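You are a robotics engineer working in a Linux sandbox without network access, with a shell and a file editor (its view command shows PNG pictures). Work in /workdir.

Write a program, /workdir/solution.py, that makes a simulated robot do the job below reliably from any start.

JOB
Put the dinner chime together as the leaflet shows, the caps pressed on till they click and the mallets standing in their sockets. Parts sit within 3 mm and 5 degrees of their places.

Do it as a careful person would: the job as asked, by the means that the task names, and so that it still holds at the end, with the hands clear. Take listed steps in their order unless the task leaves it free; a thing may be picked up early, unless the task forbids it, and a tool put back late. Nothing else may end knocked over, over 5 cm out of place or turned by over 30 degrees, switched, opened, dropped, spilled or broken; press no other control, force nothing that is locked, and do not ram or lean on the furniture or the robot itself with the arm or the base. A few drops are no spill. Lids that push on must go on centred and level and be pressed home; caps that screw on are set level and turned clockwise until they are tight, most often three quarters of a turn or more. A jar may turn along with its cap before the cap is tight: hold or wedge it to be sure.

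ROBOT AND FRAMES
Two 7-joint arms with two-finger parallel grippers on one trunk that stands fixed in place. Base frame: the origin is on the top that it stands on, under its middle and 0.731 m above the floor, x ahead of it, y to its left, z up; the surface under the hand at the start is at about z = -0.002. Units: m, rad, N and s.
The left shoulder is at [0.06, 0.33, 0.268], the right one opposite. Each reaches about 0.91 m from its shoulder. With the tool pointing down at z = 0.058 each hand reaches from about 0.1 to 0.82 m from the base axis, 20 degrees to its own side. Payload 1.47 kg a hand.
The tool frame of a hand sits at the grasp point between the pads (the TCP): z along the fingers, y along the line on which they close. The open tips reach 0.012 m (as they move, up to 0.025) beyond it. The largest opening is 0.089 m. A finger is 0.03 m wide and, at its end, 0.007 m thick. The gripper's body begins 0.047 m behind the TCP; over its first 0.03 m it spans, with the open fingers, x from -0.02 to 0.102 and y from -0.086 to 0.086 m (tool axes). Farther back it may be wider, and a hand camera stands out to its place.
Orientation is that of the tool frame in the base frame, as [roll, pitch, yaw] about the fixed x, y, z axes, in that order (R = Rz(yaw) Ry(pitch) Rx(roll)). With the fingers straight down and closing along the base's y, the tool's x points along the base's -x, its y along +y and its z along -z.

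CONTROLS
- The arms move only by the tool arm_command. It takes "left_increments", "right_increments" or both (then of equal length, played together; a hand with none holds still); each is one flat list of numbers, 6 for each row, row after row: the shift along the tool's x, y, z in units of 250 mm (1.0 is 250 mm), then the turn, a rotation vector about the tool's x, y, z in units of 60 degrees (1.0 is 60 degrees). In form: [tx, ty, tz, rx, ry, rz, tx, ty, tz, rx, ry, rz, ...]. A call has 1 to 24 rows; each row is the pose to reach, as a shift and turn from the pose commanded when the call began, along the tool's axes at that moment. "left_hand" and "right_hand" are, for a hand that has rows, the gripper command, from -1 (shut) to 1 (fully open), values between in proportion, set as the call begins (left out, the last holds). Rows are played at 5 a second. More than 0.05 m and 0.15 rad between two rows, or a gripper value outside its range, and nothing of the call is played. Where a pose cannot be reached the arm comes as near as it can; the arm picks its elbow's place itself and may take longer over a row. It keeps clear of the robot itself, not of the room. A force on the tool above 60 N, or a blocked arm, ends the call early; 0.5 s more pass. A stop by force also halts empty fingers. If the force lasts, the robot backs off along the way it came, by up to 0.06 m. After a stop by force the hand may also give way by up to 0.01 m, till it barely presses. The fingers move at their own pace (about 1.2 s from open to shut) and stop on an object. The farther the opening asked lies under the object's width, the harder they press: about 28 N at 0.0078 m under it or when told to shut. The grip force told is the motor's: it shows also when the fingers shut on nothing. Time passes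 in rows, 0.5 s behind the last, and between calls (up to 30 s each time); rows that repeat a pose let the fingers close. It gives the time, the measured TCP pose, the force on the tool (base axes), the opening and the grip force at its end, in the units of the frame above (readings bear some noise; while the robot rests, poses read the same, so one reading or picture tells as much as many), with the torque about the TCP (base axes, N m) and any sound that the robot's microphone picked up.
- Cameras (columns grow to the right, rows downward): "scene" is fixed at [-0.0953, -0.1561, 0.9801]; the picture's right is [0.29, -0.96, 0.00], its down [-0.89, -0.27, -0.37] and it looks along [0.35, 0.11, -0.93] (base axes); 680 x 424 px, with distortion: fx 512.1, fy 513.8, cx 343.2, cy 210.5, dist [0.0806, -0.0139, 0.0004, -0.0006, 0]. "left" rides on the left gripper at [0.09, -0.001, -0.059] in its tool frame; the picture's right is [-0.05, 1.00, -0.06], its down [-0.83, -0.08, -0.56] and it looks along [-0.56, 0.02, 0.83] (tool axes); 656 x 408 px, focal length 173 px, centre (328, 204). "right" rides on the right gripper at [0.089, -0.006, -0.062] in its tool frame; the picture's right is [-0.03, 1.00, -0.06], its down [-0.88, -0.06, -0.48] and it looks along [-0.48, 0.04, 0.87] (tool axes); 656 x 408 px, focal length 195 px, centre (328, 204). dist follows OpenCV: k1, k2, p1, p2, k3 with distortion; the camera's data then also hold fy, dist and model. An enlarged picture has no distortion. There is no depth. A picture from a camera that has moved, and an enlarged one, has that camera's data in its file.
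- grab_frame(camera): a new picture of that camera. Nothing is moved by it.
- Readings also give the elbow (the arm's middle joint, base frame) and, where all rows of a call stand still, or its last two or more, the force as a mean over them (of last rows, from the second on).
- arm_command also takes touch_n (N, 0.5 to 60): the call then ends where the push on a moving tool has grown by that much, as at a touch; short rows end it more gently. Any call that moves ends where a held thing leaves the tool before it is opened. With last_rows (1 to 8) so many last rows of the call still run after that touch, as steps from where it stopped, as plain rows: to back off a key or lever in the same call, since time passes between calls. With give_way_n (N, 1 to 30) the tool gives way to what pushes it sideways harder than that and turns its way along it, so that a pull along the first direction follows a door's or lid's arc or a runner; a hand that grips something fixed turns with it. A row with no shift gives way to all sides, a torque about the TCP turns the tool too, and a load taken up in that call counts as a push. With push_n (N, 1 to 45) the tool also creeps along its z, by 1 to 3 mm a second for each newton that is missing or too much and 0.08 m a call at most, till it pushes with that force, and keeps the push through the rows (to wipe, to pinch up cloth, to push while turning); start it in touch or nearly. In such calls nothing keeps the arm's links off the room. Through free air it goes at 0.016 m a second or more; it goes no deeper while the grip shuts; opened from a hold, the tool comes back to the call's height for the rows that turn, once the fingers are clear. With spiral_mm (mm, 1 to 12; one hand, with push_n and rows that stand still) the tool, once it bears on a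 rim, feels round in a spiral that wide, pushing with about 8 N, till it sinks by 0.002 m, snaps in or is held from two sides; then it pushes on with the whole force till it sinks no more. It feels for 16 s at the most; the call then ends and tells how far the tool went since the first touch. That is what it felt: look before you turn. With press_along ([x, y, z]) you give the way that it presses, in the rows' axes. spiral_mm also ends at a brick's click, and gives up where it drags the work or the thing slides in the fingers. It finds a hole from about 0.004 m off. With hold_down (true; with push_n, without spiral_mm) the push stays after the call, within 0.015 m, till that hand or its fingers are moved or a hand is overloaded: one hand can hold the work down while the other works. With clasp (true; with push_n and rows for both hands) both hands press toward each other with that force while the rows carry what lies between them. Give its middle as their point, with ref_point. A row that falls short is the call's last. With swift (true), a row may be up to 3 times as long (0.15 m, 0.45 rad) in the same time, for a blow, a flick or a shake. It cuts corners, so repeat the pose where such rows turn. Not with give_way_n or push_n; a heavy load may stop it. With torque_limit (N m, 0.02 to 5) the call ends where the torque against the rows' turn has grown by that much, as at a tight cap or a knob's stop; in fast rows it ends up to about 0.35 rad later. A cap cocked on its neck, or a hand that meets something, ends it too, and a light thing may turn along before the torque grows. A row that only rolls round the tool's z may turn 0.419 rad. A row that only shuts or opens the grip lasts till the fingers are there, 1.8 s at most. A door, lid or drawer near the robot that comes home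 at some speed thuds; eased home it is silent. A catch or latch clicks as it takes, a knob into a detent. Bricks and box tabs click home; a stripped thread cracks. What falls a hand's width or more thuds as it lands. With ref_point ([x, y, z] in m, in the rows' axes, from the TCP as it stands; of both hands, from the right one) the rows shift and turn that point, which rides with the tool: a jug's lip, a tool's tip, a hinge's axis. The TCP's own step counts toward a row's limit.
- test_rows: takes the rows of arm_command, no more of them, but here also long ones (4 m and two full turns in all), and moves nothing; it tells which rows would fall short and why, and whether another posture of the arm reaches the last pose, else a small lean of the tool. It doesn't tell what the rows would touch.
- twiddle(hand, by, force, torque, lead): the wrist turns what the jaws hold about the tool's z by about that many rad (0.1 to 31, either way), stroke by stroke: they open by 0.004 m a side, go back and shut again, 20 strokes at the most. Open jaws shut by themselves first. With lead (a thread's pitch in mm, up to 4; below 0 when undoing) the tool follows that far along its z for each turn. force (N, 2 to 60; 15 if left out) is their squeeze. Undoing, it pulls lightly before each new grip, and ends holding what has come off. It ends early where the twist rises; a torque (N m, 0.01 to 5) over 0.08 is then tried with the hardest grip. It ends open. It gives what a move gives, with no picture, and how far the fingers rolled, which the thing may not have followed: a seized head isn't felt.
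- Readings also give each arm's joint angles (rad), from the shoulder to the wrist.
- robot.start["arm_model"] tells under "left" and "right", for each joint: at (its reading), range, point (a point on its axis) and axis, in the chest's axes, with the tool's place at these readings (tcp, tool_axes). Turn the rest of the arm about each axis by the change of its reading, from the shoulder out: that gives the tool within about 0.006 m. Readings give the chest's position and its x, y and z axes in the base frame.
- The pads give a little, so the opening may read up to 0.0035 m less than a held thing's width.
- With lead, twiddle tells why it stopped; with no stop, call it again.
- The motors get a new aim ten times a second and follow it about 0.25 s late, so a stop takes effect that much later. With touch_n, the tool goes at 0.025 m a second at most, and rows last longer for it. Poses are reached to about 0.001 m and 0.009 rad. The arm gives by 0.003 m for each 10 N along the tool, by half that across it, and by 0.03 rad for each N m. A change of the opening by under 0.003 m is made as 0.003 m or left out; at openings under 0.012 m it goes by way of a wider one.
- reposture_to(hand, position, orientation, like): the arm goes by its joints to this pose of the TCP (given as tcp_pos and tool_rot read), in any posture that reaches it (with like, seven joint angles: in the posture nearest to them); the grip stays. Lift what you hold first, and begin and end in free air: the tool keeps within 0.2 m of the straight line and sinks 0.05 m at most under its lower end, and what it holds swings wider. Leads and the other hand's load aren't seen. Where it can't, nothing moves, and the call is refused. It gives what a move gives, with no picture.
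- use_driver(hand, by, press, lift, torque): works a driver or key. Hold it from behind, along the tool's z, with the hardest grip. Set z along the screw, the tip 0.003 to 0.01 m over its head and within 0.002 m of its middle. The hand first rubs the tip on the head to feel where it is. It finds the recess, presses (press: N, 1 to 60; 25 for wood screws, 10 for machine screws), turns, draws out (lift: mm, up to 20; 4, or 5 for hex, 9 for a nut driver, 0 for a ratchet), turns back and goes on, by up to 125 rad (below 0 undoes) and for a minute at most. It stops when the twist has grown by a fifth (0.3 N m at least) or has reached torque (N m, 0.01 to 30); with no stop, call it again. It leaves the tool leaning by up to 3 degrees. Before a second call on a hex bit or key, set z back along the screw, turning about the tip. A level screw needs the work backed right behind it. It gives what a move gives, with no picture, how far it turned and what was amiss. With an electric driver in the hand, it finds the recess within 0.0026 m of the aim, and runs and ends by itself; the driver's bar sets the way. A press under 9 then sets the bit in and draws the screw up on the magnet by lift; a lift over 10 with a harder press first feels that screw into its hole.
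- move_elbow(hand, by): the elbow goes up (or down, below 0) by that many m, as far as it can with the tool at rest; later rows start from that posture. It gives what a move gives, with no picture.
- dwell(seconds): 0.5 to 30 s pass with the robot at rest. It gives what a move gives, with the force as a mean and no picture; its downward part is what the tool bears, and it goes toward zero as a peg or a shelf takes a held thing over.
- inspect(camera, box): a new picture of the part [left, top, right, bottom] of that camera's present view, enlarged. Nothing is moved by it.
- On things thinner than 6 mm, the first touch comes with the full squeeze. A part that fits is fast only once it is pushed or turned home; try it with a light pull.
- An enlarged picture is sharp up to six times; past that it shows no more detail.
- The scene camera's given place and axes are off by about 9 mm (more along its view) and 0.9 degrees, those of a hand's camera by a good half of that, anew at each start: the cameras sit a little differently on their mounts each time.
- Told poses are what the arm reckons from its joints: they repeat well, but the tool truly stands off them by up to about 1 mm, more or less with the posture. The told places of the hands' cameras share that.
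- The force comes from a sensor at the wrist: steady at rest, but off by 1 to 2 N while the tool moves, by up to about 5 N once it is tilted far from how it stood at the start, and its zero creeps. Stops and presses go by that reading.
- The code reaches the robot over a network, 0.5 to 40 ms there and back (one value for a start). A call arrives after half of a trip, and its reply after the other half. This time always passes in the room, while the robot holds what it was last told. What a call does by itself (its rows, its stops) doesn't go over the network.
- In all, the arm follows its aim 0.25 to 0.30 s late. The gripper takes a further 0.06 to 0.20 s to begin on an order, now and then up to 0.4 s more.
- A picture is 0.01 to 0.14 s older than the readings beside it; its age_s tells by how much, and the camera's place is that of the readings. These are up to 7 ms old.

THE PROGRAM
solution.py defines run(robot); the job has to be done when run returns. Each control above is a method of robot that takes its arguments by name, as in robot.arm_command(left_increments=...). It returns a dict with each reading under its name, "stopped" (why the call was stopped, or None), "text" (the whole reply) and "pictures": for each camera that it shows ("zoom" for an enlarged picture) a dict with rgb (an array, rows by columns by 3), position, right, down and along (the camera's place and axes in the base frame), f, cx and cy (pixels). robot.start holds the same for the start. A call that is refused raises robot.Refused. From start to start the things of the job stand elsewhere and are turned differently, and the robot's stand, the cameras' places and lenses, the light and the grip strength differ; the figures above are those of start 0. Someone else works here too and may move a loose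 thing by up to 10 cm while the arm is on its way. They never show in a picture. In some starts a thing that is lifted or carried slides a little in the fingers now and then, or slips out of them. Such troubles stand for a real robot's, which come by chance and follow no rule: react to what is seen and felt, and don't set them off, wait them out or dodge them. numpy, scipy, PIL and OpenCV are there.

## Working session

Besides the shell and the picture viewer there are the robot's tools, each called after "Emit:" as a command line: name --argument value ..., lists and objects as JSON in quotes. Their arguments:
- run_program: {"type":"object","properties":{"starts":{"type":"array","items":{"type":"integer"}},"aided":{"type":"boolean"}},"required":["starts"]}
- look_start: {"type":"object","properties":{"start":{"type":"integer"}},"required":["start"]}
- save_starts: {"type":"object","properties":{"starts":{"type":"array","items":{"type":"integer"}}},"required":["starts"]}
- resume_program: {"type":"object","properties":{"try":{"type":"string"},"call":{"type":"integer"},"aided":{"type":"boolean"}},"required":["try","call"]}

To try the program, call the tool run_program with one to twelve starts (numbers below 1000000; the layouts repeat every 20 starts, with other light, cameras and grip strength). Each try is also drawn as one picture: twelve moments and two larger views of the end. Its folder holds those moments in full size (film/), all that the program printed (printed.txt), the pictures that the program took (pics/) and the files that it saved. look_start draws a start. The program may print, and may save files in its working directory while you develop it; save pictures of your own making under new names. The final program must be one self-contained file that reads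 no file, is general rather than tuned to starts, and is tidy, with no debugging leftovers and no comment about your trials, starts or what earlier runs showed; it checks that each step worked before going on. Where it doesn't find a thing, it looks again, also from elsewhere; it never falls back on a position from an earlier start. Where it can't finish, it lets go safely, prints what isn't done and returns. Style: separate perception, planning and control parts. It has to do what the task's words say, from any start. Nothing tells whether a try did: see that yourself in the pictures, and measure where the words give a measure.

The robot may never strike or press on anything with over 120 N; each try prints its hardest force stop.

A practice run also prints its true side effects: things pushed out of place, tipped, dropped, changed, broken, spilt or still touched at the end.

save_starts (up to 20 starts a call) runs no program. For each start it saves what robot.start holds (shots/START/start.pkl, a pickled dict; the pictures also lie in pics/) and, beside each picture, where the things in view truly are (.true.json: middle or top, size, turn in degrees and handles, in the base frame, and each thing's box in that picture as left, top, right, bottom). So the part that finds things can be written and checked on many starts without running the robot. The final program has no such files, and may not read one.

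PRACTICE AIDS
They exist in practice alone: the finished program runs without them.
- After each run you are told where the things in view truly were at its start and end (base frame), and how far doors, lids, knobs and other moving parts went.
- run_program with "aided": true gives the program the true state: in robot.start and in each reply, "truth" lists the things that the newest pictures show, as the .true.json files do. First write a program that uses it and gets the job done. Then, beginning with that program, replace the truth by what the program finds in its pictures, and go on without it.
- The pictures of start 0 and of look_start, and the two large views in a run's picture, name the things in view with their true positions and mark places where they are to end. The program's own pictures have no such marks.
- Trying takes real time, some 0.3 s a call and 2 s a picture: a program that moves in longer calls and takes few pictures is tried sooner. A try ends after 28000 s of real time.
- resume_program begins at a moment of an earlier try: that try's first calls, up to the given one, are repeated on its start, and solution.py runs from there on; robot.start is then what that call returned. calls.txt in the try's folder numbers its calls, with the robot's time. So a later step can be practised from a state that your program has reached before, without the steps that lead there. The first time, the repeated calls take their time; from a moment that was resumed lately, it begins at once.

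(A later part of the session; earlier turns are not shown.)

```bash
cd /workdir/dev && cat src/30_planning.py
```

```text
# =============================================================================
# Planning: what is known of the bench, and the room that it leaves
# =============================================================================

NO_POINTS = np.zeros((0, 3))


def hand_skin(width):
    """Points all over the hand, in the tool frame: those of the finger ends, and the others."""
    blocks = hand_blocks(width)
    return (np.concatenate([lattice(*block, 4 * MM) for block in blocks[:4]]),
            np.concatenate([lattice(*block, 10 * MM) for block in blocks[4:]]
                           + [lattice(*block, 16 * MM) for block in WRIST_BLOCKS]))


class Relief:
    """A map of heights, made of points on the things that stand on a floor."""
    CORNER, EXTENT = np.array([-0.3, -0.9]), np.array([1.3, 1.8])

    def __init__(self, points, floor, step):
        self.step = step
        self.heights = np.full(np.ceil(self.EXTENT / step).astype(int), floor, np.float32)
        np.maximum.at(self.heights.ravel(), self.cells(points), points[:, 2])
        self.grown = {}

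    def cells(self, points):
        index = ((points[..., :2] - self.CORNER) / self.step).astype(int)
        return np.ravel_multi_index(np.moveaxis(index, -1, 0), self.heights.shape, mode='clip')

    def depths(self, pose, skin, margins):
        """How deep a skin in this pose dips into the relief, widened by each of the margins."""
        points = pose.outer(skin)
        cells = self.cells(points)
        for margin in set(margins) - set(self.grown):
            size = 2 * round(margin / self.step) + 1
            disc = cv2.getStructuringElement(cv2.MORPH_ELLIPSE, (size, size))
            self.grown[margin] = cv2.dilate(self.heights, disc).ravel()
        return np.array([(self.grown[margin][cells] - points[:, 2]).max() for margin in margins])


class Room:
    """The room for the hand among the things that are known well, those known roughly and the robot's posts."""

    def __init__(self, things, rough, posts, floor):
        self.fine = Relief(things, floor, 1.5 * MM)
        self.coarse = Relief(things, floor, 4 * MM)
        self.rough = Relief(rough, -1, 5 * MM)
        self.posts = Relief(posts, -1, 5 * MM)

    def crowding(self, poses, width):
        """For each tool pose, a cost that grows as the hand comes nearer to things."""
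        fingers, rest = hand_skin(width)
        whole = np.concatenate([fingers[::4], rest])
        # relief, skin, margins in mm, the share of them that is also wanted above, their costs
        rules = [(self.fine, fingers, (0, 1.5, 3, 6), 0.15, (100, 8, 3, 1)),
                 (self.coarse, rest, (4, 8, 16, 28), 0.7, (100, 8, 3, 1)),
                 (self.rough, whole, (0, 10, 20, 35), 1, (20, 8, 4, 2)),
                 (self.posts, whole, (0, 15, 30), 0, (20, 4, 1))]
        costs = np.zeros(len(poses))
        for relief, skin, margins, above, weights in rules:
            margins = np.multiply(margins, MM)
            depths = np.array([relief.depths(pose, skin, margins) for pose in poses]) + above * margins
            costs += np.clip(depths / (1.5 * MM), 0, 1) @ weights
        return costs

    def lift(self, poses, skin):
        """How much higher than through these poses a skin has to pass to be well clear of all."""
        return max(0, *(relief.depths(pose, skin, [margin])[0] + above for pose, (relief, margin, above)
                        in product(poses, ((self.coarse, 0.016, 0.012), (self.rough, 0.025, 0.03)))))


class Bench:
    """All that has been seen on the work top, and what has been put in its seat."""

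    def __init__(self, feet):
        self.box = None
        self.loose = []
        self.filled = []
        self.woodwork = self.clutter = NO_POINTS
        disc = np.concatenate([compass(96) * radius for radius in np.arange(0, 0.056, 4 * MM)])
        self.posts = np.concatenate([disc + (x, y, 0.3) for x, y in feet])

    @property
    def table(self):
        return self.box.at((0, 0, -BOX_HEIGHT))[2]

    @property
    def covered(self):
        return [seat.kind for seat in self.filled if seat in BAR_SEATS]

    def room(self, taking=None):
        """The room for a hand that is to take this loose part, or none."""
        if self.box is None:
            return Room(NO_POINTS, NO_POINTS, self.posts, 0)
        parts = [self.box, *(seat.part(self.box) for seat in self.filled), *self.loose]
        things = np.concatenate([self.woodwork] + [part.skin for part in parts if part is not taking])
        floor = self.table
        if taking and taking.kind not in BAR_LENGTH:
            floor = taking.skin[:, 2].min()
        return Room(things, self.clutter, self.posts, floor)


# =============================================================================
# Planning: the arm's joints and the ways between poses
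# =============================================================================

def pointing(heading, tilt=0.0):
    """Tool axes: fingers down and camera facing `heading`, then tilted so that the camera rises."""
    return turn(UP * heading) @ np.diag([-1.0, 1.0, -1.0]) @ turn(EY * tilt)


class Linkage:
    """An arm's chain of joints, to foresee how it would stand at a tool pose."""

    def __init__(self, model, chest):
        self.at = np.array(model['at'])
        self.points, self.axes = chest.outer(model['point']), unit(np.array(model['axis']) @ chest.R.T)
        self.tool = chest.carrying(Pose(np.array(model['tcp']), np.transpose(model['tool_axes'])))
        self.shoulder = self.points[0]
        self.wrist_sense = -np.sign(self.axes[6] @ self.tool.R[:, 2])

    def forward(self, joints):
        """The tool's places, axes and Jacobians, and the wrist's places, at rows of joint angles."""
        R, shift = np.tile(np.eye(3), (len(joints), 1, 1)), np.zeros((len(joints), 3))
        hinges = []
        for point, axis, angles in zip(self.points, self.axes, (joints - self.at).T):
            hinges.append((R @ point + shift, R @ axis))
            R = R @ turn(angles[:, None] * axis)
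            shift = hinges[-1][0] - R @ point
        tcp = R @ self.tool.p + shift
        columns = [np.hstack([np.cross(axis, tcp - point), axis]) for point, axis in hinges]
        return tcp, R @ self.tool.R, np.stack(columns, axis=-1), hinges[5][0]

    def postures(self, poses):
        """The joint angles, elbow up and a little out, at these tool poses, and by how much they miss them."""
        places, axes = np.array([pose.p for pose in poses]), np.array([pose.R for pose in poses])
        azimuth = bearing(places - 0.25 * axes[:, :, 2] - self.shoulder)
        joints = np.tile([0.85, -0.4, -0.7, 2.1, -0.25, 1.3, 0], (len(poses), 1))
        joints[:, 0] += azimuth * self.axes[0, 2]
        joints[:, 6] = (bearing(axes[:, :, 0]) - azimuth) * self.wrist_sense
        for _ in range(25):
            tcp, R, slopes, _ = self.forward(joints)
            slopes[:, :, 2] = 0
            miss = np.hstack([places - tcp, turn_of(axes @ R.transpose(0, 2, 1))])
            back = slopes.transpose(0, 2, 1)
            step = (back @ np.linalg.solve(slopes @ back + 1e-4 * np.eye(6), miss[..., None]))[..., 0]
            joints += step / np.maximum(1, abs(step).max(1, keepdims=True) / 0.3)
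        joints[:, 6] = wrapped(joints[:, 6])
        return joints, np.linalg.norm(miss, axis=1)

    def strain(self, poses, present):
        """For each tool pose, a cost that grows with the way there, toward the joints' limits,
        and as the wrist leaves the space over the bench or nears the trunk or the other arm."""
        joints, miss = self.postures(poses)
        low, high = (-2.6, -1.3, -1, 0.6, -1.4, 0.5, -2.45), (2.6, 1.3, 1, 2.9, 1.4, 2.4, 2.3)
        excess = abs(joints - np.clip(joints, low, high))
        wrist = self.forward(joints)[3][:, :2]
        trespass = np.maximum(0, [abs(wrist[:, 1]) - 0.48, wrist[:, 0] - 0.55, 0.16 - distance(wrist, 0),
                                  0.24 - distance(wrist, self.shoulder[:2] * (1, -1))])
        return (0.3 * abs(joints - present).sum(1) + 30 * (excess ** 2).sum(1)
                + ((trespass / 0.012) ** 2).sum(0) + 300 * (miss > 0.003))


def between(a, b, shift_step, turn_step):
    """Poses on the straight way from a to b, with b but without a."""
    spin = turn_of(b.R @ a.R.T)
    n = int(max(distance(a.p, b.p) / shift_step, np.linalg.norm(spin) / turn_step)) + 1
    return [Pose(a.p + (b.p - a.p) * k / n, turn(spin * k / n) @ a.R) for k in range(1, n + 1)]


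def arc(linkage, start, joints, goal):
    """Poses from start to goal, round the shoulder, on which the wrist turns within its range."""
    def polar(pose):
        offset, lean = pose.p - linkage.shoulder, swing(-UP, pose.R[:, 2])
        return np.r_[bearing(offset), np.hypot(*offset[:2]), offset[2],
                     bearing(-lean.T @ pose.R[:, 0]), turn_of(lean)]

    a, b = polar(start), polar(goal)
    wanted = (linkage.postures([goal])[0][0, 6] - joints[6]) * linkage.wrist_sense + b[0] - a[0]
    b[3] = a[3] + wanted + wrapped(b[3] - a[3] - wanted)
    change = abs(b - a)
    way = np.linalg.norm(change[:3] * (max(a[1], b[1]), 1, 1))
    n = int(max(way / 0.035, (change[3] + np.linalg.norm(change[4:])) / 0.13)) + 2
    return [Pose(linkage.shoulder + turn(UP * azimuth) @ (radius, 0, z), turn(lean) @ pointing(heading))
            for azimuth, radius, z, heading, *lean in np.linspace(a, b, n)]


def route(linkage, start, joints, goal, room, skin):
    """The way up, across and down from start to goal on which a skin clears all things.

    The poses at its corners come three times, as the arm would cut them otherwise.
    """
    top = max(start.p[2], goal.p[2])
    level = [pose.shifted(UP * (top - pose.p[2])) for pose in (start, goal)]
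    across = arc(linkage, level[0], joints, level[1])
    lift = room.lift(across, skin)
    across = [pose.shifted(UP * lift) for pose in across]
    return across[:1] * 2 + across + across[-1:] * 2 + [goal]


# =============================================================================
# Planning: where to look from, how to grip and how to put down
# =============================================================================

def vantage(camera, point, reach, heading, tilt, ahead=14, aside=0):
    """The tool pose from which the camera sees a point, `reach` away, so many degrees `ahead`
    and `aside` of the fingers' direction. Heading and tilt are in degrees too."""
    R = pointing(heading * DEG, tilt * DEG)
    ray = turn(-ahead * DEG * EY) @ turn(aside * DEG * EX) @ UP
    return Pose(point - R @ (ray * reach + camera.mount.p), R)


@dataclass(frozen=True, eq=False)
class Grip:
    """A tool pose that pinches a point, the fingers' opening on the way in, and a cost for being second best."""
    tool: Pose
    point: np.ndarray
    opening: float
    cost: float


def pinch(part, point, R, aside, sink, play, cost):
    """The grip that has a point `aside` of the pads' middle and their lower corners `sink` under it."""
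    corner = PAD_HALF * abs(R[2, 0]) + aside * R[2, 0]
    depth = (sink - corner) / -R[2, 2]
    tool = Pose(point - R @ (aside, 0, finger_reach(part.girth) - depth), R)
    return Grip(tool, point, part.girth + 2 * play, cost + max(0, 6 - play / MM))


def bar_grips(bar):
    """Across the bar, best near its middle."""
    end = BAR_LENGTH[bar.kind] / 2
    places = np.outer((1, -1), (14, 30, end - 22, end - 2)).ravel()
    for flip, tilt, along, share, play in product((0, np.pi), (0, -12, 15), (0, *places), (1.2, 0.75, 0.5), (6, 4, 2.5)):
        yield pinch(bar, bar.at((along, 0, 0)), bar.R @ pointing(flip, tilt * DEG), 0,
                    (share * BAR_THICK + abs(tilt) / 10) * MM * bar.tall, play * MM,
                    abs(tilt) / 2 + abs(along) / 4 + 20 * (1.2 - share) ** 2)


def cap_grips(cap):
    """Round a standing cap from above, with its rim left free."""
    holds = ((0, 0), (0, -8), (0, 8), (0, -12), (0, 12), (-15, 5), (-15, -11), (-28, 8), (15, -5), (15, 11))
    for heading, (tilt, aside), sink, play in product(np.arange(0, 360, 15), holds, (4, -0.5), (7, 3)):
        yield pinch(cap, cap.p, pointing(heading * DEG, tilt * DEG), aside * MM,
                    (sink + abs(tilt) / 22) * MM * cap.tall, play * MM,
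                    abs(tilt) / 8 + aside ** 2 / 20 + 2 * (4 - sink))


def tipping_grips(cap):
    """A cap that has to be tipped over, at the pads' edge that will come to be lowest.

    Taken by its end faces, a lying cap can at least be brought to a clear spot.
    """
    lying = abs(cap.R[2, 2]) < 0.7
    skews = (0, -12, 12, -90, 90) if lying else range(0, 360, 15)
    for skew, tilt, aside, spare, play in product(skews, (-8, 0), (-8, -12), (1.5, 5), (7, 3)):
        yield pinch(cap, cap.p, pointing(bearing(-cap.R[:, 2]) + skew * DEG, tilt * DEG), aside * MM,
                    cap.p[2] - cap.skin[:, 2].min() - spare * MM, play * MM,
                    lying * abs(skew) / 4 + spare - aside - 9.5)


def mallet_grips(mallet):
    """By the shaft below the head, leaning over the head, so that a quarter turn stands it up."""
    to_head = mallet.R[:, 2]
    slope = swing(unit(to_head * (1, 1, 0)), to_head)
    leans = {40: 0, 50: 1, 32: 2, -28: 10, -15: 15}
    for tilt, roll, gap, sink in product(leans, (0, -10, 10, -20, 20), (36, 44, 52, 60, 70), (9, 7, 5.5)):
        R = turn(to_head * roll * DEG) @ slope @ pointing(bearing(to_head * np.sign(tilt)), tilt * DEG)
        yield pinch(mallet, mallet.mark - to_head * gap * MM, R, -8 * MM * np.sign(tilt), sink * MM,
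                    (6 - abs(roll) / 10) * MM, leans[tilt] + abs(roll) / 10 + abs(gap - 52) / 10 + 1.5 * (9 - sink))


def right_way_up(part):
    """Whether a part lies so that one grip can take it to its seat."""
    return part.kind == 'mallet' or part.R[2, 2] > (0.9 if part.kind == 'cap' else 0)


def grips(part):
    if part.kind == 'cap':
        return list(cap_grips(part) if right_way_up(part) else tipping_grips(part))
    if part.kind == 'mallet':
        return list(mallet_grips(part))
    return list(bar_grips(part if right_way_up(part) else part.overturned()))


def likeness(poses, others):
    """For each tool pose, how many of the others it is much like."""
    corners = lattice((-0.015, -0.02, -0.03), (0.015, 0.02, 0.025), 1)
    apart = [[distance(pose.outer(corners), other.outer(corners)).mean() for other in others] for pose in poses]
    return np.exp(np.reshape(apart, (len(poses), len(others))) / -0.012).sum(1)


def tightness(options, room, failed):
    """For each grip, a cost that grows as the hand comes nearer to things, and to tool poses that have failed."""
    costs = 20 * likeness([grip.tool for grip in options], failed)
    for opening in {grip.opening for grip in options}:
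        some = [k for k, grip in enumerate(options) if grip.opening == opening]
        costs[some] += room.crowding([options[k].tool for k in some], opening)
    return costs


def grip_costs(options, tight, part, goals, room, linkage, joints):
    """What each grip costs in all, with putting the part down in the best of the poses `goals`."""
    poses = [grip.tool for grip in options]
    costs = tight + [grip.cost for grip in options] + linkage.strain(poses, joints)
    if goals:
        onward = np.full(len(options), 200.0)
        for k in np.argsort(costs)[:40]:
            ends = [tool_for(poses[k].seeing(part), goal) for goal in goals]
            onward[k] = min(200, *(room.crowding(ends, release_opening(part)) + linkage.strain(ends, joints)))
        costs += onward
    return costs


@dataclass(frozen=True, eq=False)
class Nudge:
    """A stroke of the shut fingers, which either press on a part and drag it, or push it from behind."""
    tool: Pose
    shift: np.ndarray
    pressing: bool


def freeing_shifts(part, box, room):
    """Level shifts that a part has room for, the best first, each with a cost for how hard it then is to grip."""
    options = sorted(grips(part), key=lambda grip: grip.cost)
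    tools = [grip.tool for grip in options[:len(options) // 2:len(options) // 80 + 1]]
    middle, skin = part.skin.mean(0), part.inner(part.skin[::7])

    def on_box(point, inset):
        return (abs(box.inner(point) / box.stretch)[:2] < np.subtract(BOX_HALF, inset)).all()

    def caught(shift):
        return max(0, *(relief.depths(part.shifted(shift), skin, [0])[0]
                        for relief in (room.fine, room.rough, room.posts)))

    lengthwise = {'cap': box.R[:, 0], 'mallet': part.R[:, 2]}.get(part.kind, part.R[:, 0])
    shifts = []
    for way in compass(12) @ turn(UP * bearing(lengthwise)).T:
        hindrance = 0
        for length in (8, 16, 25, 35, 50, 65, 80, 100):
            shift = way * length * MM
            hindrance = max(hindrance, caught(shift) - caught(0) - 1.5 * MM)
            if hindrance > 6 * MM:
                break
            falls = on_box(middle, 0) and not on_box(middle + shift, 4 if part.kind == 'cap' else 20)
            crowding = room.crowding([tool.shifted(shift) for tool in tools], part.girth + 0.012)
            shifts.append((shift, np.sort(crowding)[:4].mean() + length / 5 + 40 * falls + 15 * hindrance / MM))
    return sorted(shifts, key=lambda option: option[1])


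def nudges(part, box, room):
    """Strokes that bring a part to where the fingers have room to grip it, and their costs."""
    skin, middle, tips = part.skin, part.skin.mean(0), UP * finger_reach(0)
    options, costs = [], []
    for (shift, cost), heading in product(freeing_shifts(part, box, room)[:12], np.arange(0, 360, 30) * DEG):
        way = unit(shift)
        R = pointing(bearing(way) + heading)
        along, across = (skin - middle) @ way, (skin - middle) @ np.cross(UP, way)
        behind = along[abs(across) < 7 * MM].min() - abs(way @ R) @ (PAD_HALF, 7 * MM, 0) - 3 * MM
        starts = [(middle + way * behind - 1.5 * MM * UP, False)] * int(abs(np.sin(2 * heading)) < 0.1)
        for place in (middle, middle + 8 * MM * way) * (part.kind != 'cap'):
            top = skin[distance(skin[:, :2], place[:2]) < 0.012, 2].max()
            starts.append((np.append(place[:2], top), True))
        for place, pressing in starts:
            nudge = Nudge(Pose(place + tips, R), shift + 3 * MM * way * (not pressing), pressing)
            path = [nudge.tool.shifted(share * nudge.shift) for share in np.linspace(0, 1, 5)]
            options.append(nudge)
            costs.append(cost + room.crowding(path, 0).max() + 5 * (not pressing))
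    return options, np.array(costs)


def tipped_poses(load, cap, room):
    """Tool poses that set a held cap down tipped over, on clear spots near where it lay, with their costs."""
    floor = room.coarse.heights.min()
    spots = level_grid(cap.p[:2] - 0.15, cap.p[:2] + 0.15, floor + 0.012, 0.02).reshape(-1, 3)
    costs = 15 * distance(spots, cap.p)
    for relief in (room.coarse, room.rough, room.posts):
        costs += [(relief.depths(Pose(spot, np.eye(3)), [-0.01 * UP], (0.02, 0.028, 0.036)) > 0) @ (100, 5, 2)
                  for spot in spots]
    choices = list(product(np.argsort(costs)[:16], (pointing(h * DEG, 60 * DEG) for h in range(0, 360, 20))))
    return [Pose(spots[k] - R @ load.p, R) for k, R in choices], costs[[k for k, _ in choices]]


def offering_poses(outward):
    """Tool poses in which a hand holds its load out to the other one, clear of the bench."""
    return [Pose(np.array([x, 0, z]), pointing(90 * DEG * outward, 90 * DEG))
            for z, x in product((0.25, 0.3, 0.2), (0.3, 0.26, 0.34))]


def taking_over(bar, held_at):
    """The best grip from the spotted side on a bar that the other hand holds at this point."""
    level = replace(bar, p=np.zeros(3), R=np.eye(3))
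    free = [grip for grip in bar_grips(level) if abs(grip.point[0] - bar.inner(held_at)[0]) > 2 * PAD_HALF + 9 * MM
            and bar.carrying(grip.tool).R[2, 0] > 0]
    grip = min(free, key=lambda grip: grip.cost)
    return replace(grip, tool=bar.carrying(grip.tool), point=bar.outer(grip.point))


def release_opening(part):
    """An opening that frees a part, and lets a mallet's head pass."""
    return part.girth + {'cap': 0.012, 'mallet': 0.030}.get(part.kind, 0.008)


def retreat(tool, part):
    """The poses by which the hand leaves a part that it has put down."""
    return [tool.shifted(-tool.R[:, 2] * way) for way in (0.012, 0.07 if part.kind == 'mallet' else 0.03)]


def tool_for(load, goal):
    """The tool pose that brings a load, given in the tool frame, to the pose `goal`."""
    return goal.carrying(load.seeing(Pose(np.zeros(3), np.eye(3))))


def seatings(seat, box):
    """The poses that a part may have in its seat."""
    return [seat.part(box, spin * DEG) for spin in range(0, 360, 180 if seat in BAR_SEATS else 20)]


def nearest_seating(seat, box, part):
    """The pose in its seat to which a part comes by the least turn."""
    level = swing(part.R[:, 2], box.R[:, 2]) @ part.R
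    spin = bearing(seat.part(box).R.T @ level[:, 0])
    return seat.part(box, np.round(spin / np.pi) * np.pi if seat in BAR_SEATS else spin)


def settled_in_grip(part, point, tool):
    """A part in the tool frame, after the pads have centred it at this point and squared it."""
    load, point = tool.seeing(part), tool.inner(point)
    if part.kind in BAR_LENGTH:
        square = swing(load.R[:, 1], EY * np.sign(load.R[1, 1]))
    else:
        square = swing(load.R[:, 2], unit(load.R[:, 2] * (1, 0, 1)))
    return Pose(point * (1, 0, 1), square).carrying(load.shifted(-point))
```

```bash
cd /workdir/dev && sed -n 1,400p src/40_control.py
```

```text
# =============================================================================
# Control: one arm
# =============================================================================

class Setback(Exception):
    """A step has not worked out; another go at it may."""


class Slip(Setback):
    """A part has left the fingers."""


class Arm:
    """Moves one arm, keeps its readings and takes its camera's pictures."""

    def __init__(self, robot, side):
        self.robot, self.side = robot, side
        self.outward = 1 if side == 'left' else -1
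        self.clicked = False
        self.load = self.pinch = None
        self.take(robot.start)
        self.aim = self.tool
        self.camera = Camera(robot.start['pictures'][side], self.tool)
        chest = Pose(np.array(robot.start['chest position']), np.transpose(robot.start['chest axes']))
        self.linkage = Linkage(robot.start['arm_model'][side], chest)
        self.rest = Pose(self.linkage.shoulder + (0.26, 0.07 * self.outward, 0.04),
                         pointing(70 * DEG * self.outward))

    def take(self, reply):
        def reading(name):
            return np.array(reply[f'{self.side}_{name}'], float)

        self.tool = Pose(reading('tcp_pos'), Rotation.from_euler('xyz', reading('tool_rot')).as_matrix())
        self.width, self.joints = float(reading('width')), reading('joint angles')
        self.force, self.elbow = reading('contact_force'), reading('elbow')
        self.clicked |= any(sound in str(reply.get('heard')) for sound in ('snap', 'click'))

    def rows(self, poses):
        """These poses as the rows of a call."""
        rows = [np.zeros(6)]
        for pose in map(self.aim.seeing, poses):
            spin = turn_of(pose.R)
            spin = min((spin, spin - 2 * np.pi * unit(spin)), key=lambda s: distance(s, rows[-1][3:] * 60 * DEG))
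            rows.append(np.r_[pose.p / 0.25, spin / (60 * DEG)])
        return {f'{self.side}_increments': np.ravel(rows[1:]).tolist()}

    def reaches(self, poses):
        some = [poses[k] for k in np.unique(np.linspace(0, len(poses) - 1, 24).round().astype(int))]
        try:
            return 'every row is in reach' in self.robot.test_rows(**self.rows(some))['text']
        except self.robot.Refused:
            return False

    def play(self, poses, **options):
        """Plays the rows that lead through these poses and comes to rest; False if it is stopped."""
        steps = [step for a, b in zip([self.aim] + poses, poses) for step in between(a, b, 0.04, 0.14)]
        steps += steps[-1:] * 2
        for k in range(0, len(steps), 20):
            reply = self.robot.arm_command(**self.rows(steps[k:k + 20]), **options)
            self.take(reply)
            if reply['stopped']:
                self.aim = self.tool
                return False
            self.aim = steps[k:k + 20][-1]
        return True

    def move(self, *poses):
        """Goes through free air, and keeps what it takes to be commanded in step with the readings."""
        for _ in range(3):
            arrived = self.play(list(poses))
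            self.check_load()
            if not arrived:
                raise Setback(f'the {self.side} arm was stopped on its way')
            shift, spin = self.tool.p - self.aim.p, turn_of(self.tool.R @ self.aim.R.T)
            if np.linalg.norm(shift) < 2 * MM and np.linalg.norm(spin) < 0.015:
                self.aim = Pose(self.aim.p + 0.3 * shift, turn(0.3 * spin) @ self.aim.R)
                return
            self.aim, poses = self.tool, poses[-1:]
        raise Setback(f'the {self.side} arm did not get to its pose')

    def feel(self, shift, force, pace=2 * MM):
        """Goes straight on by `shift`, `pace` a row, or till it meets this force; True if it met it."""
        start, way = self.aim, unit(shift)
        met = not self.play(between(start, start.shifted(shift), pace, 1), touch_n=force)
        if met:
            self.aim = start.shifted(way * ((self.tool.p - start.p) @ way))
        return met

    def open_to(self, opening):
        if abs(opening - self.width) > 1 * MM:
            self.play([self.aim], **{f'{self.side}_hand': float(2 * opening / MAX_OPENING - 1)})

    def holds(self, part):
        return abs(self.width - part.girth + 1 * MM) < 3 * MM

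    def check_load(self):
        if self.load and not self.holds(self.load):
            self.load = None
            raise Slip('it has slipped out of the fingers')

    def look(self, points=None, margin=0.0):
        """A new view; one enlarged to these points and a margin round them, if any are given."""
        if points is None:
            picture = self.robot.grab_frame(camera=self.side)['pictures'][self.side]
        else:
            points = np.concatenate([np.reshape(points, (-1, 3)) + margin * way for way in (*compass(4), UP, -UP)])
            box = self.camera.window(self.tool, points)
            picture = self.robot.inspect(camera=self.side, box=box)['pictures']['zoom']
        return View(picture, self.camera, self.tool, self.width)

    def skin(self):
        """Points all over the hand and its load, in the tool frame."""
        return np.concatenate([*hand_skin(self.width), self.load.skin[::7] if self.load else NO_POINTS])

    def route_to(self, goal, room):
        return route(self.linkage, self.aim, self.joints, goal, room, self.skin())

    def choose(self, ways, costs, room):
        """The index of the cheapest of some short ways that is in reach, with the route to its start."""
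        for index in np.argsort(costs)[:30]:
            if costs[index] < 250:
                way_there = self.route_to(ways[index][0], room)
                if self.reaches(way_there + ways[index][1:]):
                    return index, way_there
        raise Setback(f'the {self.side} arm finds no pose in reach')

    def raise_elbow(self):
        """Brings the elbow back up if it has sagged toward what may stand beside the bench."""
        if self.elbow[2] < self.linkage.shoulder[2] + 0.18 and abs(self.joints[2]) > 0.5:
            self.take(self.robot.move_elbow(hand=self.side, by=0.2))

    @property
    def twisted(self):
        """Whether the upper arm has wound itself up toward the end of its range."""
        return abs(self.joints[2]) > 2

    def retire(self, room):
        way = self.route_to(self.rest, room)
        in_reach = self.reaches(way)
        self.move(*way[:None if in_reach else 1])
        if self.twisted or not in_reach:
            self.unwind()
        self.raise_elbow()

    def unwind(self):
        """Takes up the resting pose with the elbow up and the wrist within its range."""
        position = [float(x) for x in self.rest.p]
        orientation = Rotation.from_matrix(self.rest.R).as_euler('xyz').tolist()
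        like = self.linkage.postures([self.rest])[0][0].tolist()
        self.take(self.robot.reposture_to(hand=self.side, position=position, orientation=orientation, like=like))
        self.aim = self.tool


# =============================================================================
# Control: looking about
# =============================================================================

# Views of the box for calibration: the arguments of vantage, with headings to the arm's own side.
CALIBRATION_VIEWS = ((0.28, 15, 10, 14, -30), (0.28, 15, 10, 14, 30), (0.25, 50, -20, 12, 0), (0.21, 85, 30, 28, 0),
                     (0.26, 110, -5, 38, 0), (0.20, 140, 8, 16, 0), (0.28, 175, 5, 14, -30), (0.28, 175, 5, 14, 30))
# Stations for surveying an arm's side: the place looked at (x, y to that side) and the heading.
MIDDLE_STATIONS = ((0.22, 0.0, 10), (0.30, -0.10, 70), (0.38, 0.0, 170))
SIDE_STATIONS = ((0.30, 0.17, 140), (0.36, 0.38, 95), (0.24, 0.29, 55))
# The middles of the patches in which a missing part is sought, from the left to the right.
SEARCH_PLACES = np.array([(x, y, 0) for y in (0.36, 0.12, -0.12, -0.36) for x in (0.36, 0.2)])


class Scout:
    """Takes the cameras where they are needed, and keeps the bench up to date."""

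    def __init__(self, arms, bench):
        self.arms, self.bench = arms, bench
        self.wide_views = []
        self.fruitless_headings = []

    def call(self, arm):
        """Gets this arm, or none, ready for work, and sends the others to rest."""
        for other in self.arms:
            if other is not arm and distance(other.aim.p, other.rest.p) > 0.01:
                other.retire(self.bench.room())
        if arm and arm.twisted and not arm.load:
            arm.retire(self.bench.room())
        return arm

    def arm_at(self, point):
        return self.call(min(self.arms, key=lambda arm: distance(arm.linkage.shoulder, point)))

    def tour(self, arm, poses):
        """Takes the arm to each of these poses that is in its reach, and yields there."""
        self.call(arm)
        room = self.bench.room()
        for pose in poses:
            way = arm.route_to(pose, room)
            if arm.reaches(way):
                arm.move(*way)
                yield pose

    def stations(self, arm, stations):
        return self.tour(arm, [vantage(arm.camera, np.array([x, y * arm.outward, 0]), 0.33,
                                       heading * arm.outward, 16, 20) for x, y, heading in stations])

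    def views_of(self, arm, points, margin, reach):
        """Three enlarged views of these points from above, a hand's breadth apart."""
        room, middle = self.bench.room(), (points.min(0) + points.max(0)) / 2
        ways, costs = [], []
        for heading, tilt, more in product(range(0, 360, 20), (14, 0, -20), (0, 0.06)):
            pose = vantage(arm.camera, middle, reach + more, heading, tilt, 12)
            corners = np.array([(0, 0.3, 0), (-0.35, 0, 0), (0, -0.3, 0)]) @ turn(UP * heading * DEG).T
            ways.append([pose.shifted(corner * (reach + more)) for corner in corners])
            tried = sum(abs(wrapped(heading * DEG - other)) < 30 * DEG for other in self.fruitless_headings[-2:])
            costs.append((14 - tilt) / 8 + 40 * more + 3 * tried)
        for poses in zip(*ways):
            costs = costs + room.crowding(poses, arm.width) + arm.linkage.strain(poses, arm.joints) / 2
        index, way_there = arm.choose(ways, costs, room)
        arm.move(*way_there)
        arm.raise_elbow()
        views = [arm.look(points, margin)]
        for pose in ways[index][1:]:
            arm.move(pose)
            views.append(arm.look(points, margin))
        return views

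    def get_bearings(self):
        """Calibrates the cameras on the box, and finds the parts and what stands round them."""
        self.wide_views = []
        for arm in self.arms:
            arm.camera.balance(arm.look())
        self.seek_box()
        self.calibrate()
        for arm in reversed(self.arms):
            self.survey(arm)
        for view in self.wide_views:
            view.refresh()
        self.bench.clutter = clutter(self.wide_views, self.bench.table, self.bench.box)

    def seek_box(self):
        """Finds the box roughly, wherever it stands."""
        for arm in sorted(self.arms, key=lambda arm: not arm.load):
            for _ in self.stations(arm, MIDDLE_STATIONS):
                box = find_box(arm.look(), self.bench.box, self.bench.covered)
                if box:
                    self.bench.box = box
                    return
        raise Setback('the box is not to be seen')

    def calibrate(self):
        """Fits the errors of both cameras, and the box's size and height, to views from all round."""
        box, views = self.bench.box, []
        for arm in self.arms:
            poses = [vantage(arm.camera, box.p, reach, heading * arm.outward, *angles)
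                     for reach, heading, *angles in CALIBRATION_VIEWS]
            for pose in self.tour(arm, poses):
                views.append(arm.look(box.skin[::50], 0.012))
                if pose in poses[:2]:
                    self.wide_views.append(arm.look())
        box = calibrated([arm.camera for arm in self.arms], views)
        if box is None:
            raise Setback('the views of the box do not agree')
        self.bench.box = box

    def survey(self, arm):
        """Looks over an arm's side of the bench."""
        (near, _), (far, side) = WORK_AREA
        views = []
        for _ in self.stations(arm, SIDE_STATIONS):
            below = (arm.tool.outer(arm.camera.mount.p) * (1, 1, 0) + (0.3, 0.28 * arm.outward, 0)) / 2
            views.append(arm.look(below + 0.25 * compass(8)))
            self.wide_views.append(arm.look())
        if len(views) < 2:
            raise Setback(f'the {arm.side} arm cannot look over its side')
        area = np.column_stack([(near, far), sorted((-0.12 * arm.outward, side * arm.outward))])
        self.take_in(views, area, self.bench.table + 0.02)

    def take_in(self, views, area, z, wanted=None):
        """Notes the loose parts and the woodwork that the views show in an area, about at the height z."""
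        def in_sight(points):
            inside = ((points[:, :2] > area[0]) & (points[:, :2] < area[1])).all(1)
            return inside & (sum(view.shows(points) for view in views) >= 2)

        bench, found = self.bench, []
        seated = [seat.part(bench.box) for seat in bench.filled]
        for kind in ('mallet', 'cap', *BAR_LENGTH):
            if any(seat.kind == kind and seat not in bench.filled for seat in SEATS):
                parts = find_parts(kind, views, bench.box, z, area)
                if kind == wanted and kind in BAR_LENGTH and not parts:
                    parts = find_parts(kind, views, bench.box, z, area, by_holes=True)
                if kind == 'mallet' and parts and not wanted:
                    bench.box = replace(bench.box, tall=parts[0].tall)
                found += [part for part in parts if all(distance(part.mark, s.mark) > 0.01 or s.kind != kind
                                                        for s in seated)]
        bench.loose = found + [part for part in bench.loose if not in_sight(part.mark + 0.02 * compass(4)).all()
                               and all(distance(part.mark, other.mark) > 0.012 for other in found)]
        bench.woodwork = np.concatenate([bench.woodwork[~in_sight(bench.woodwork)],
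                                         tray_woodwork(views, area, bench.box, bench.loose + seated)])

    def look_at(self, points, margin, reach, wanted):
        """Takes in all that lies round these points; gives the arm that has looked."""
        arm = self.arm_at(points.mean(0))
        area = np.array([points.min(0) - margin, points.max(0) + margin])[:, :2]
        self.take_in(self.views_of(arm, points, margin, reach), area, points[:, 2].mean(), wanted)
        return arm

    def look_round(self, place, wanted):
        """Takes in the patch of the bench under this place."""
        self.look_at(np.append(place[:2], self.bench.table + 0.025) + 0.19 * compass(8), 0, 0.31, wanted)

    def examine(self, rough):
        """Measures a part from close by; None if it is no longer about where it was seen."""
        known = list(self.bench.loose)
        arm = self.look_at(rough.skin[::20], 0.03, 0.2, rough.kind)
        self.bench.loose = [part for part in self.bench.loose if part is not rough]
        for part in self.bench.loose:
            if part.kind == rough.kind and part not in known and distance(part.mark, rough.mark) < 0.015:
                return part
        self.fruitless_headings.append(bearing(-arm.aim.R[:, 0]))
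        return None

    def locate(self, kind):
        """A loose part of this kind, freshly measured. If none is where it was seen, it is sought ever farther."""
        unsearched, refuted = list(SEARCH_PLACES), []
        while len(refuted) < 8:
            known = [part for part in self.bench.loose
                     if part.kind == kind and all(distance(part.mark, place) > 0.01 for place in refuted)]
            if known:
                rough = max(known, key=lambda part: part.match)
                if part := self.examine(rough):
                    return part
                refuted.append(rough.mark)
                self.look_round(rough.mark, kind)
            elif unsearched:
                self.look_round(unsearched.pop(0 if kind in BAR_LENGTH else -1), kind)
            else:
                break
        raise Setback('it is not to be found')

    def track_box(self, views, close_views=(), hidden_by=()):
        """Updates the box's place from these views; False if it isn't about where it was."""
        bench = self.bench
        hidden_by = [*hidden_by, *(seat.part(bench.box) for seat in bench.filled if seat not in BAR_SEATS)]
        box = tracked(bench.box, bench.covered,
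                      *([view.without(hidden_by) for view in some] for some in (views, close_views)))
        bench.box = box or bench.box
        return box is not None

    def view_box(self, arm):
        """Views of the box from above, which also tell anew where it stands."""
        bench = self.bench
        for _ in range(3):
            parts = [bench.box, *(seat.part(bench.box) for seat in bench.filled)]
            views = self.views_of(self.call(arm), np.concatenate([part.skin[::50] for part in parts]), 0.015, 0.26)
            if self.track_box(views):
                return views
            self.seek_box()
        raise Setback('the box is not to be seen clearly')

    def audit(self, arm):
        """Looks whether the parts are in their seats, and strikes off those that are not."""
        bench = self.bench
        views = self.view_box(arm)
        parts = {seat: seat.part(bench.box) for seat in bench.filled}
        for seat, part in parts.items():
            others = [parts[other] for other in parts if other is not seat and other not in BAR_SEATS]
            if not sits(part, [view.without(others) for view in views]):
                bench.filled.remove(seat)


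# =============================================================================
# Control: the job
# =============================================================================

class Assembly:
    """Takes the parts to their seats in the leaflet's order."""

    def __init__(self, robot):
        self.troubles = (Setback, robot.Refused)
        self.arms = [Arm(robot, side) for side in ('left', 'right')]
        self.bench = Bench([(0, 0)] + [arm.linkage.shoulder[:2] for arm in self.arms])
        self.scout = Scout(self.arms, self.bench)
        self.clicked = []
        self.failed_grips = []
        self.taken_from = None

    def undone(self):
        missing = [f'{seat.name} is not in its place' for seat in SEATS if seat not in self.bench.filled]
        return missing + [f'{seat.name} has not clicked' for seat in CAP_SEATS
                          if seat in self.bench.filled and seat not in self.clicked]

    def work(self):
        for arm in sorted(self.arms, key=lambda arm: -arm.aim.p[1] * arm.outward):
            arm.unwind()
        self.persist('getting the bearings', 3, self.scout.get_bearings)
        left, right = self.arms
        for seats, arm in ((BAR_SEATS, left), (CAP_SEATS, right), (MALLET_SEATS, right)):
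            for _ in range(3):
                for seat in seats:
                    self.persist(f'fitting {seat.name}', 8, self.fit_part, seat)
                    if seat in CAP_SEATS and seat not in self.clicked:
                        self.persist(f'pressing {seat.name}', 3, self.press, arm, seat)
                self.persist('checking the chime', 3, self.scout.audit, arm)
                if all(seat in self.bench.filled for seat in seats):
```

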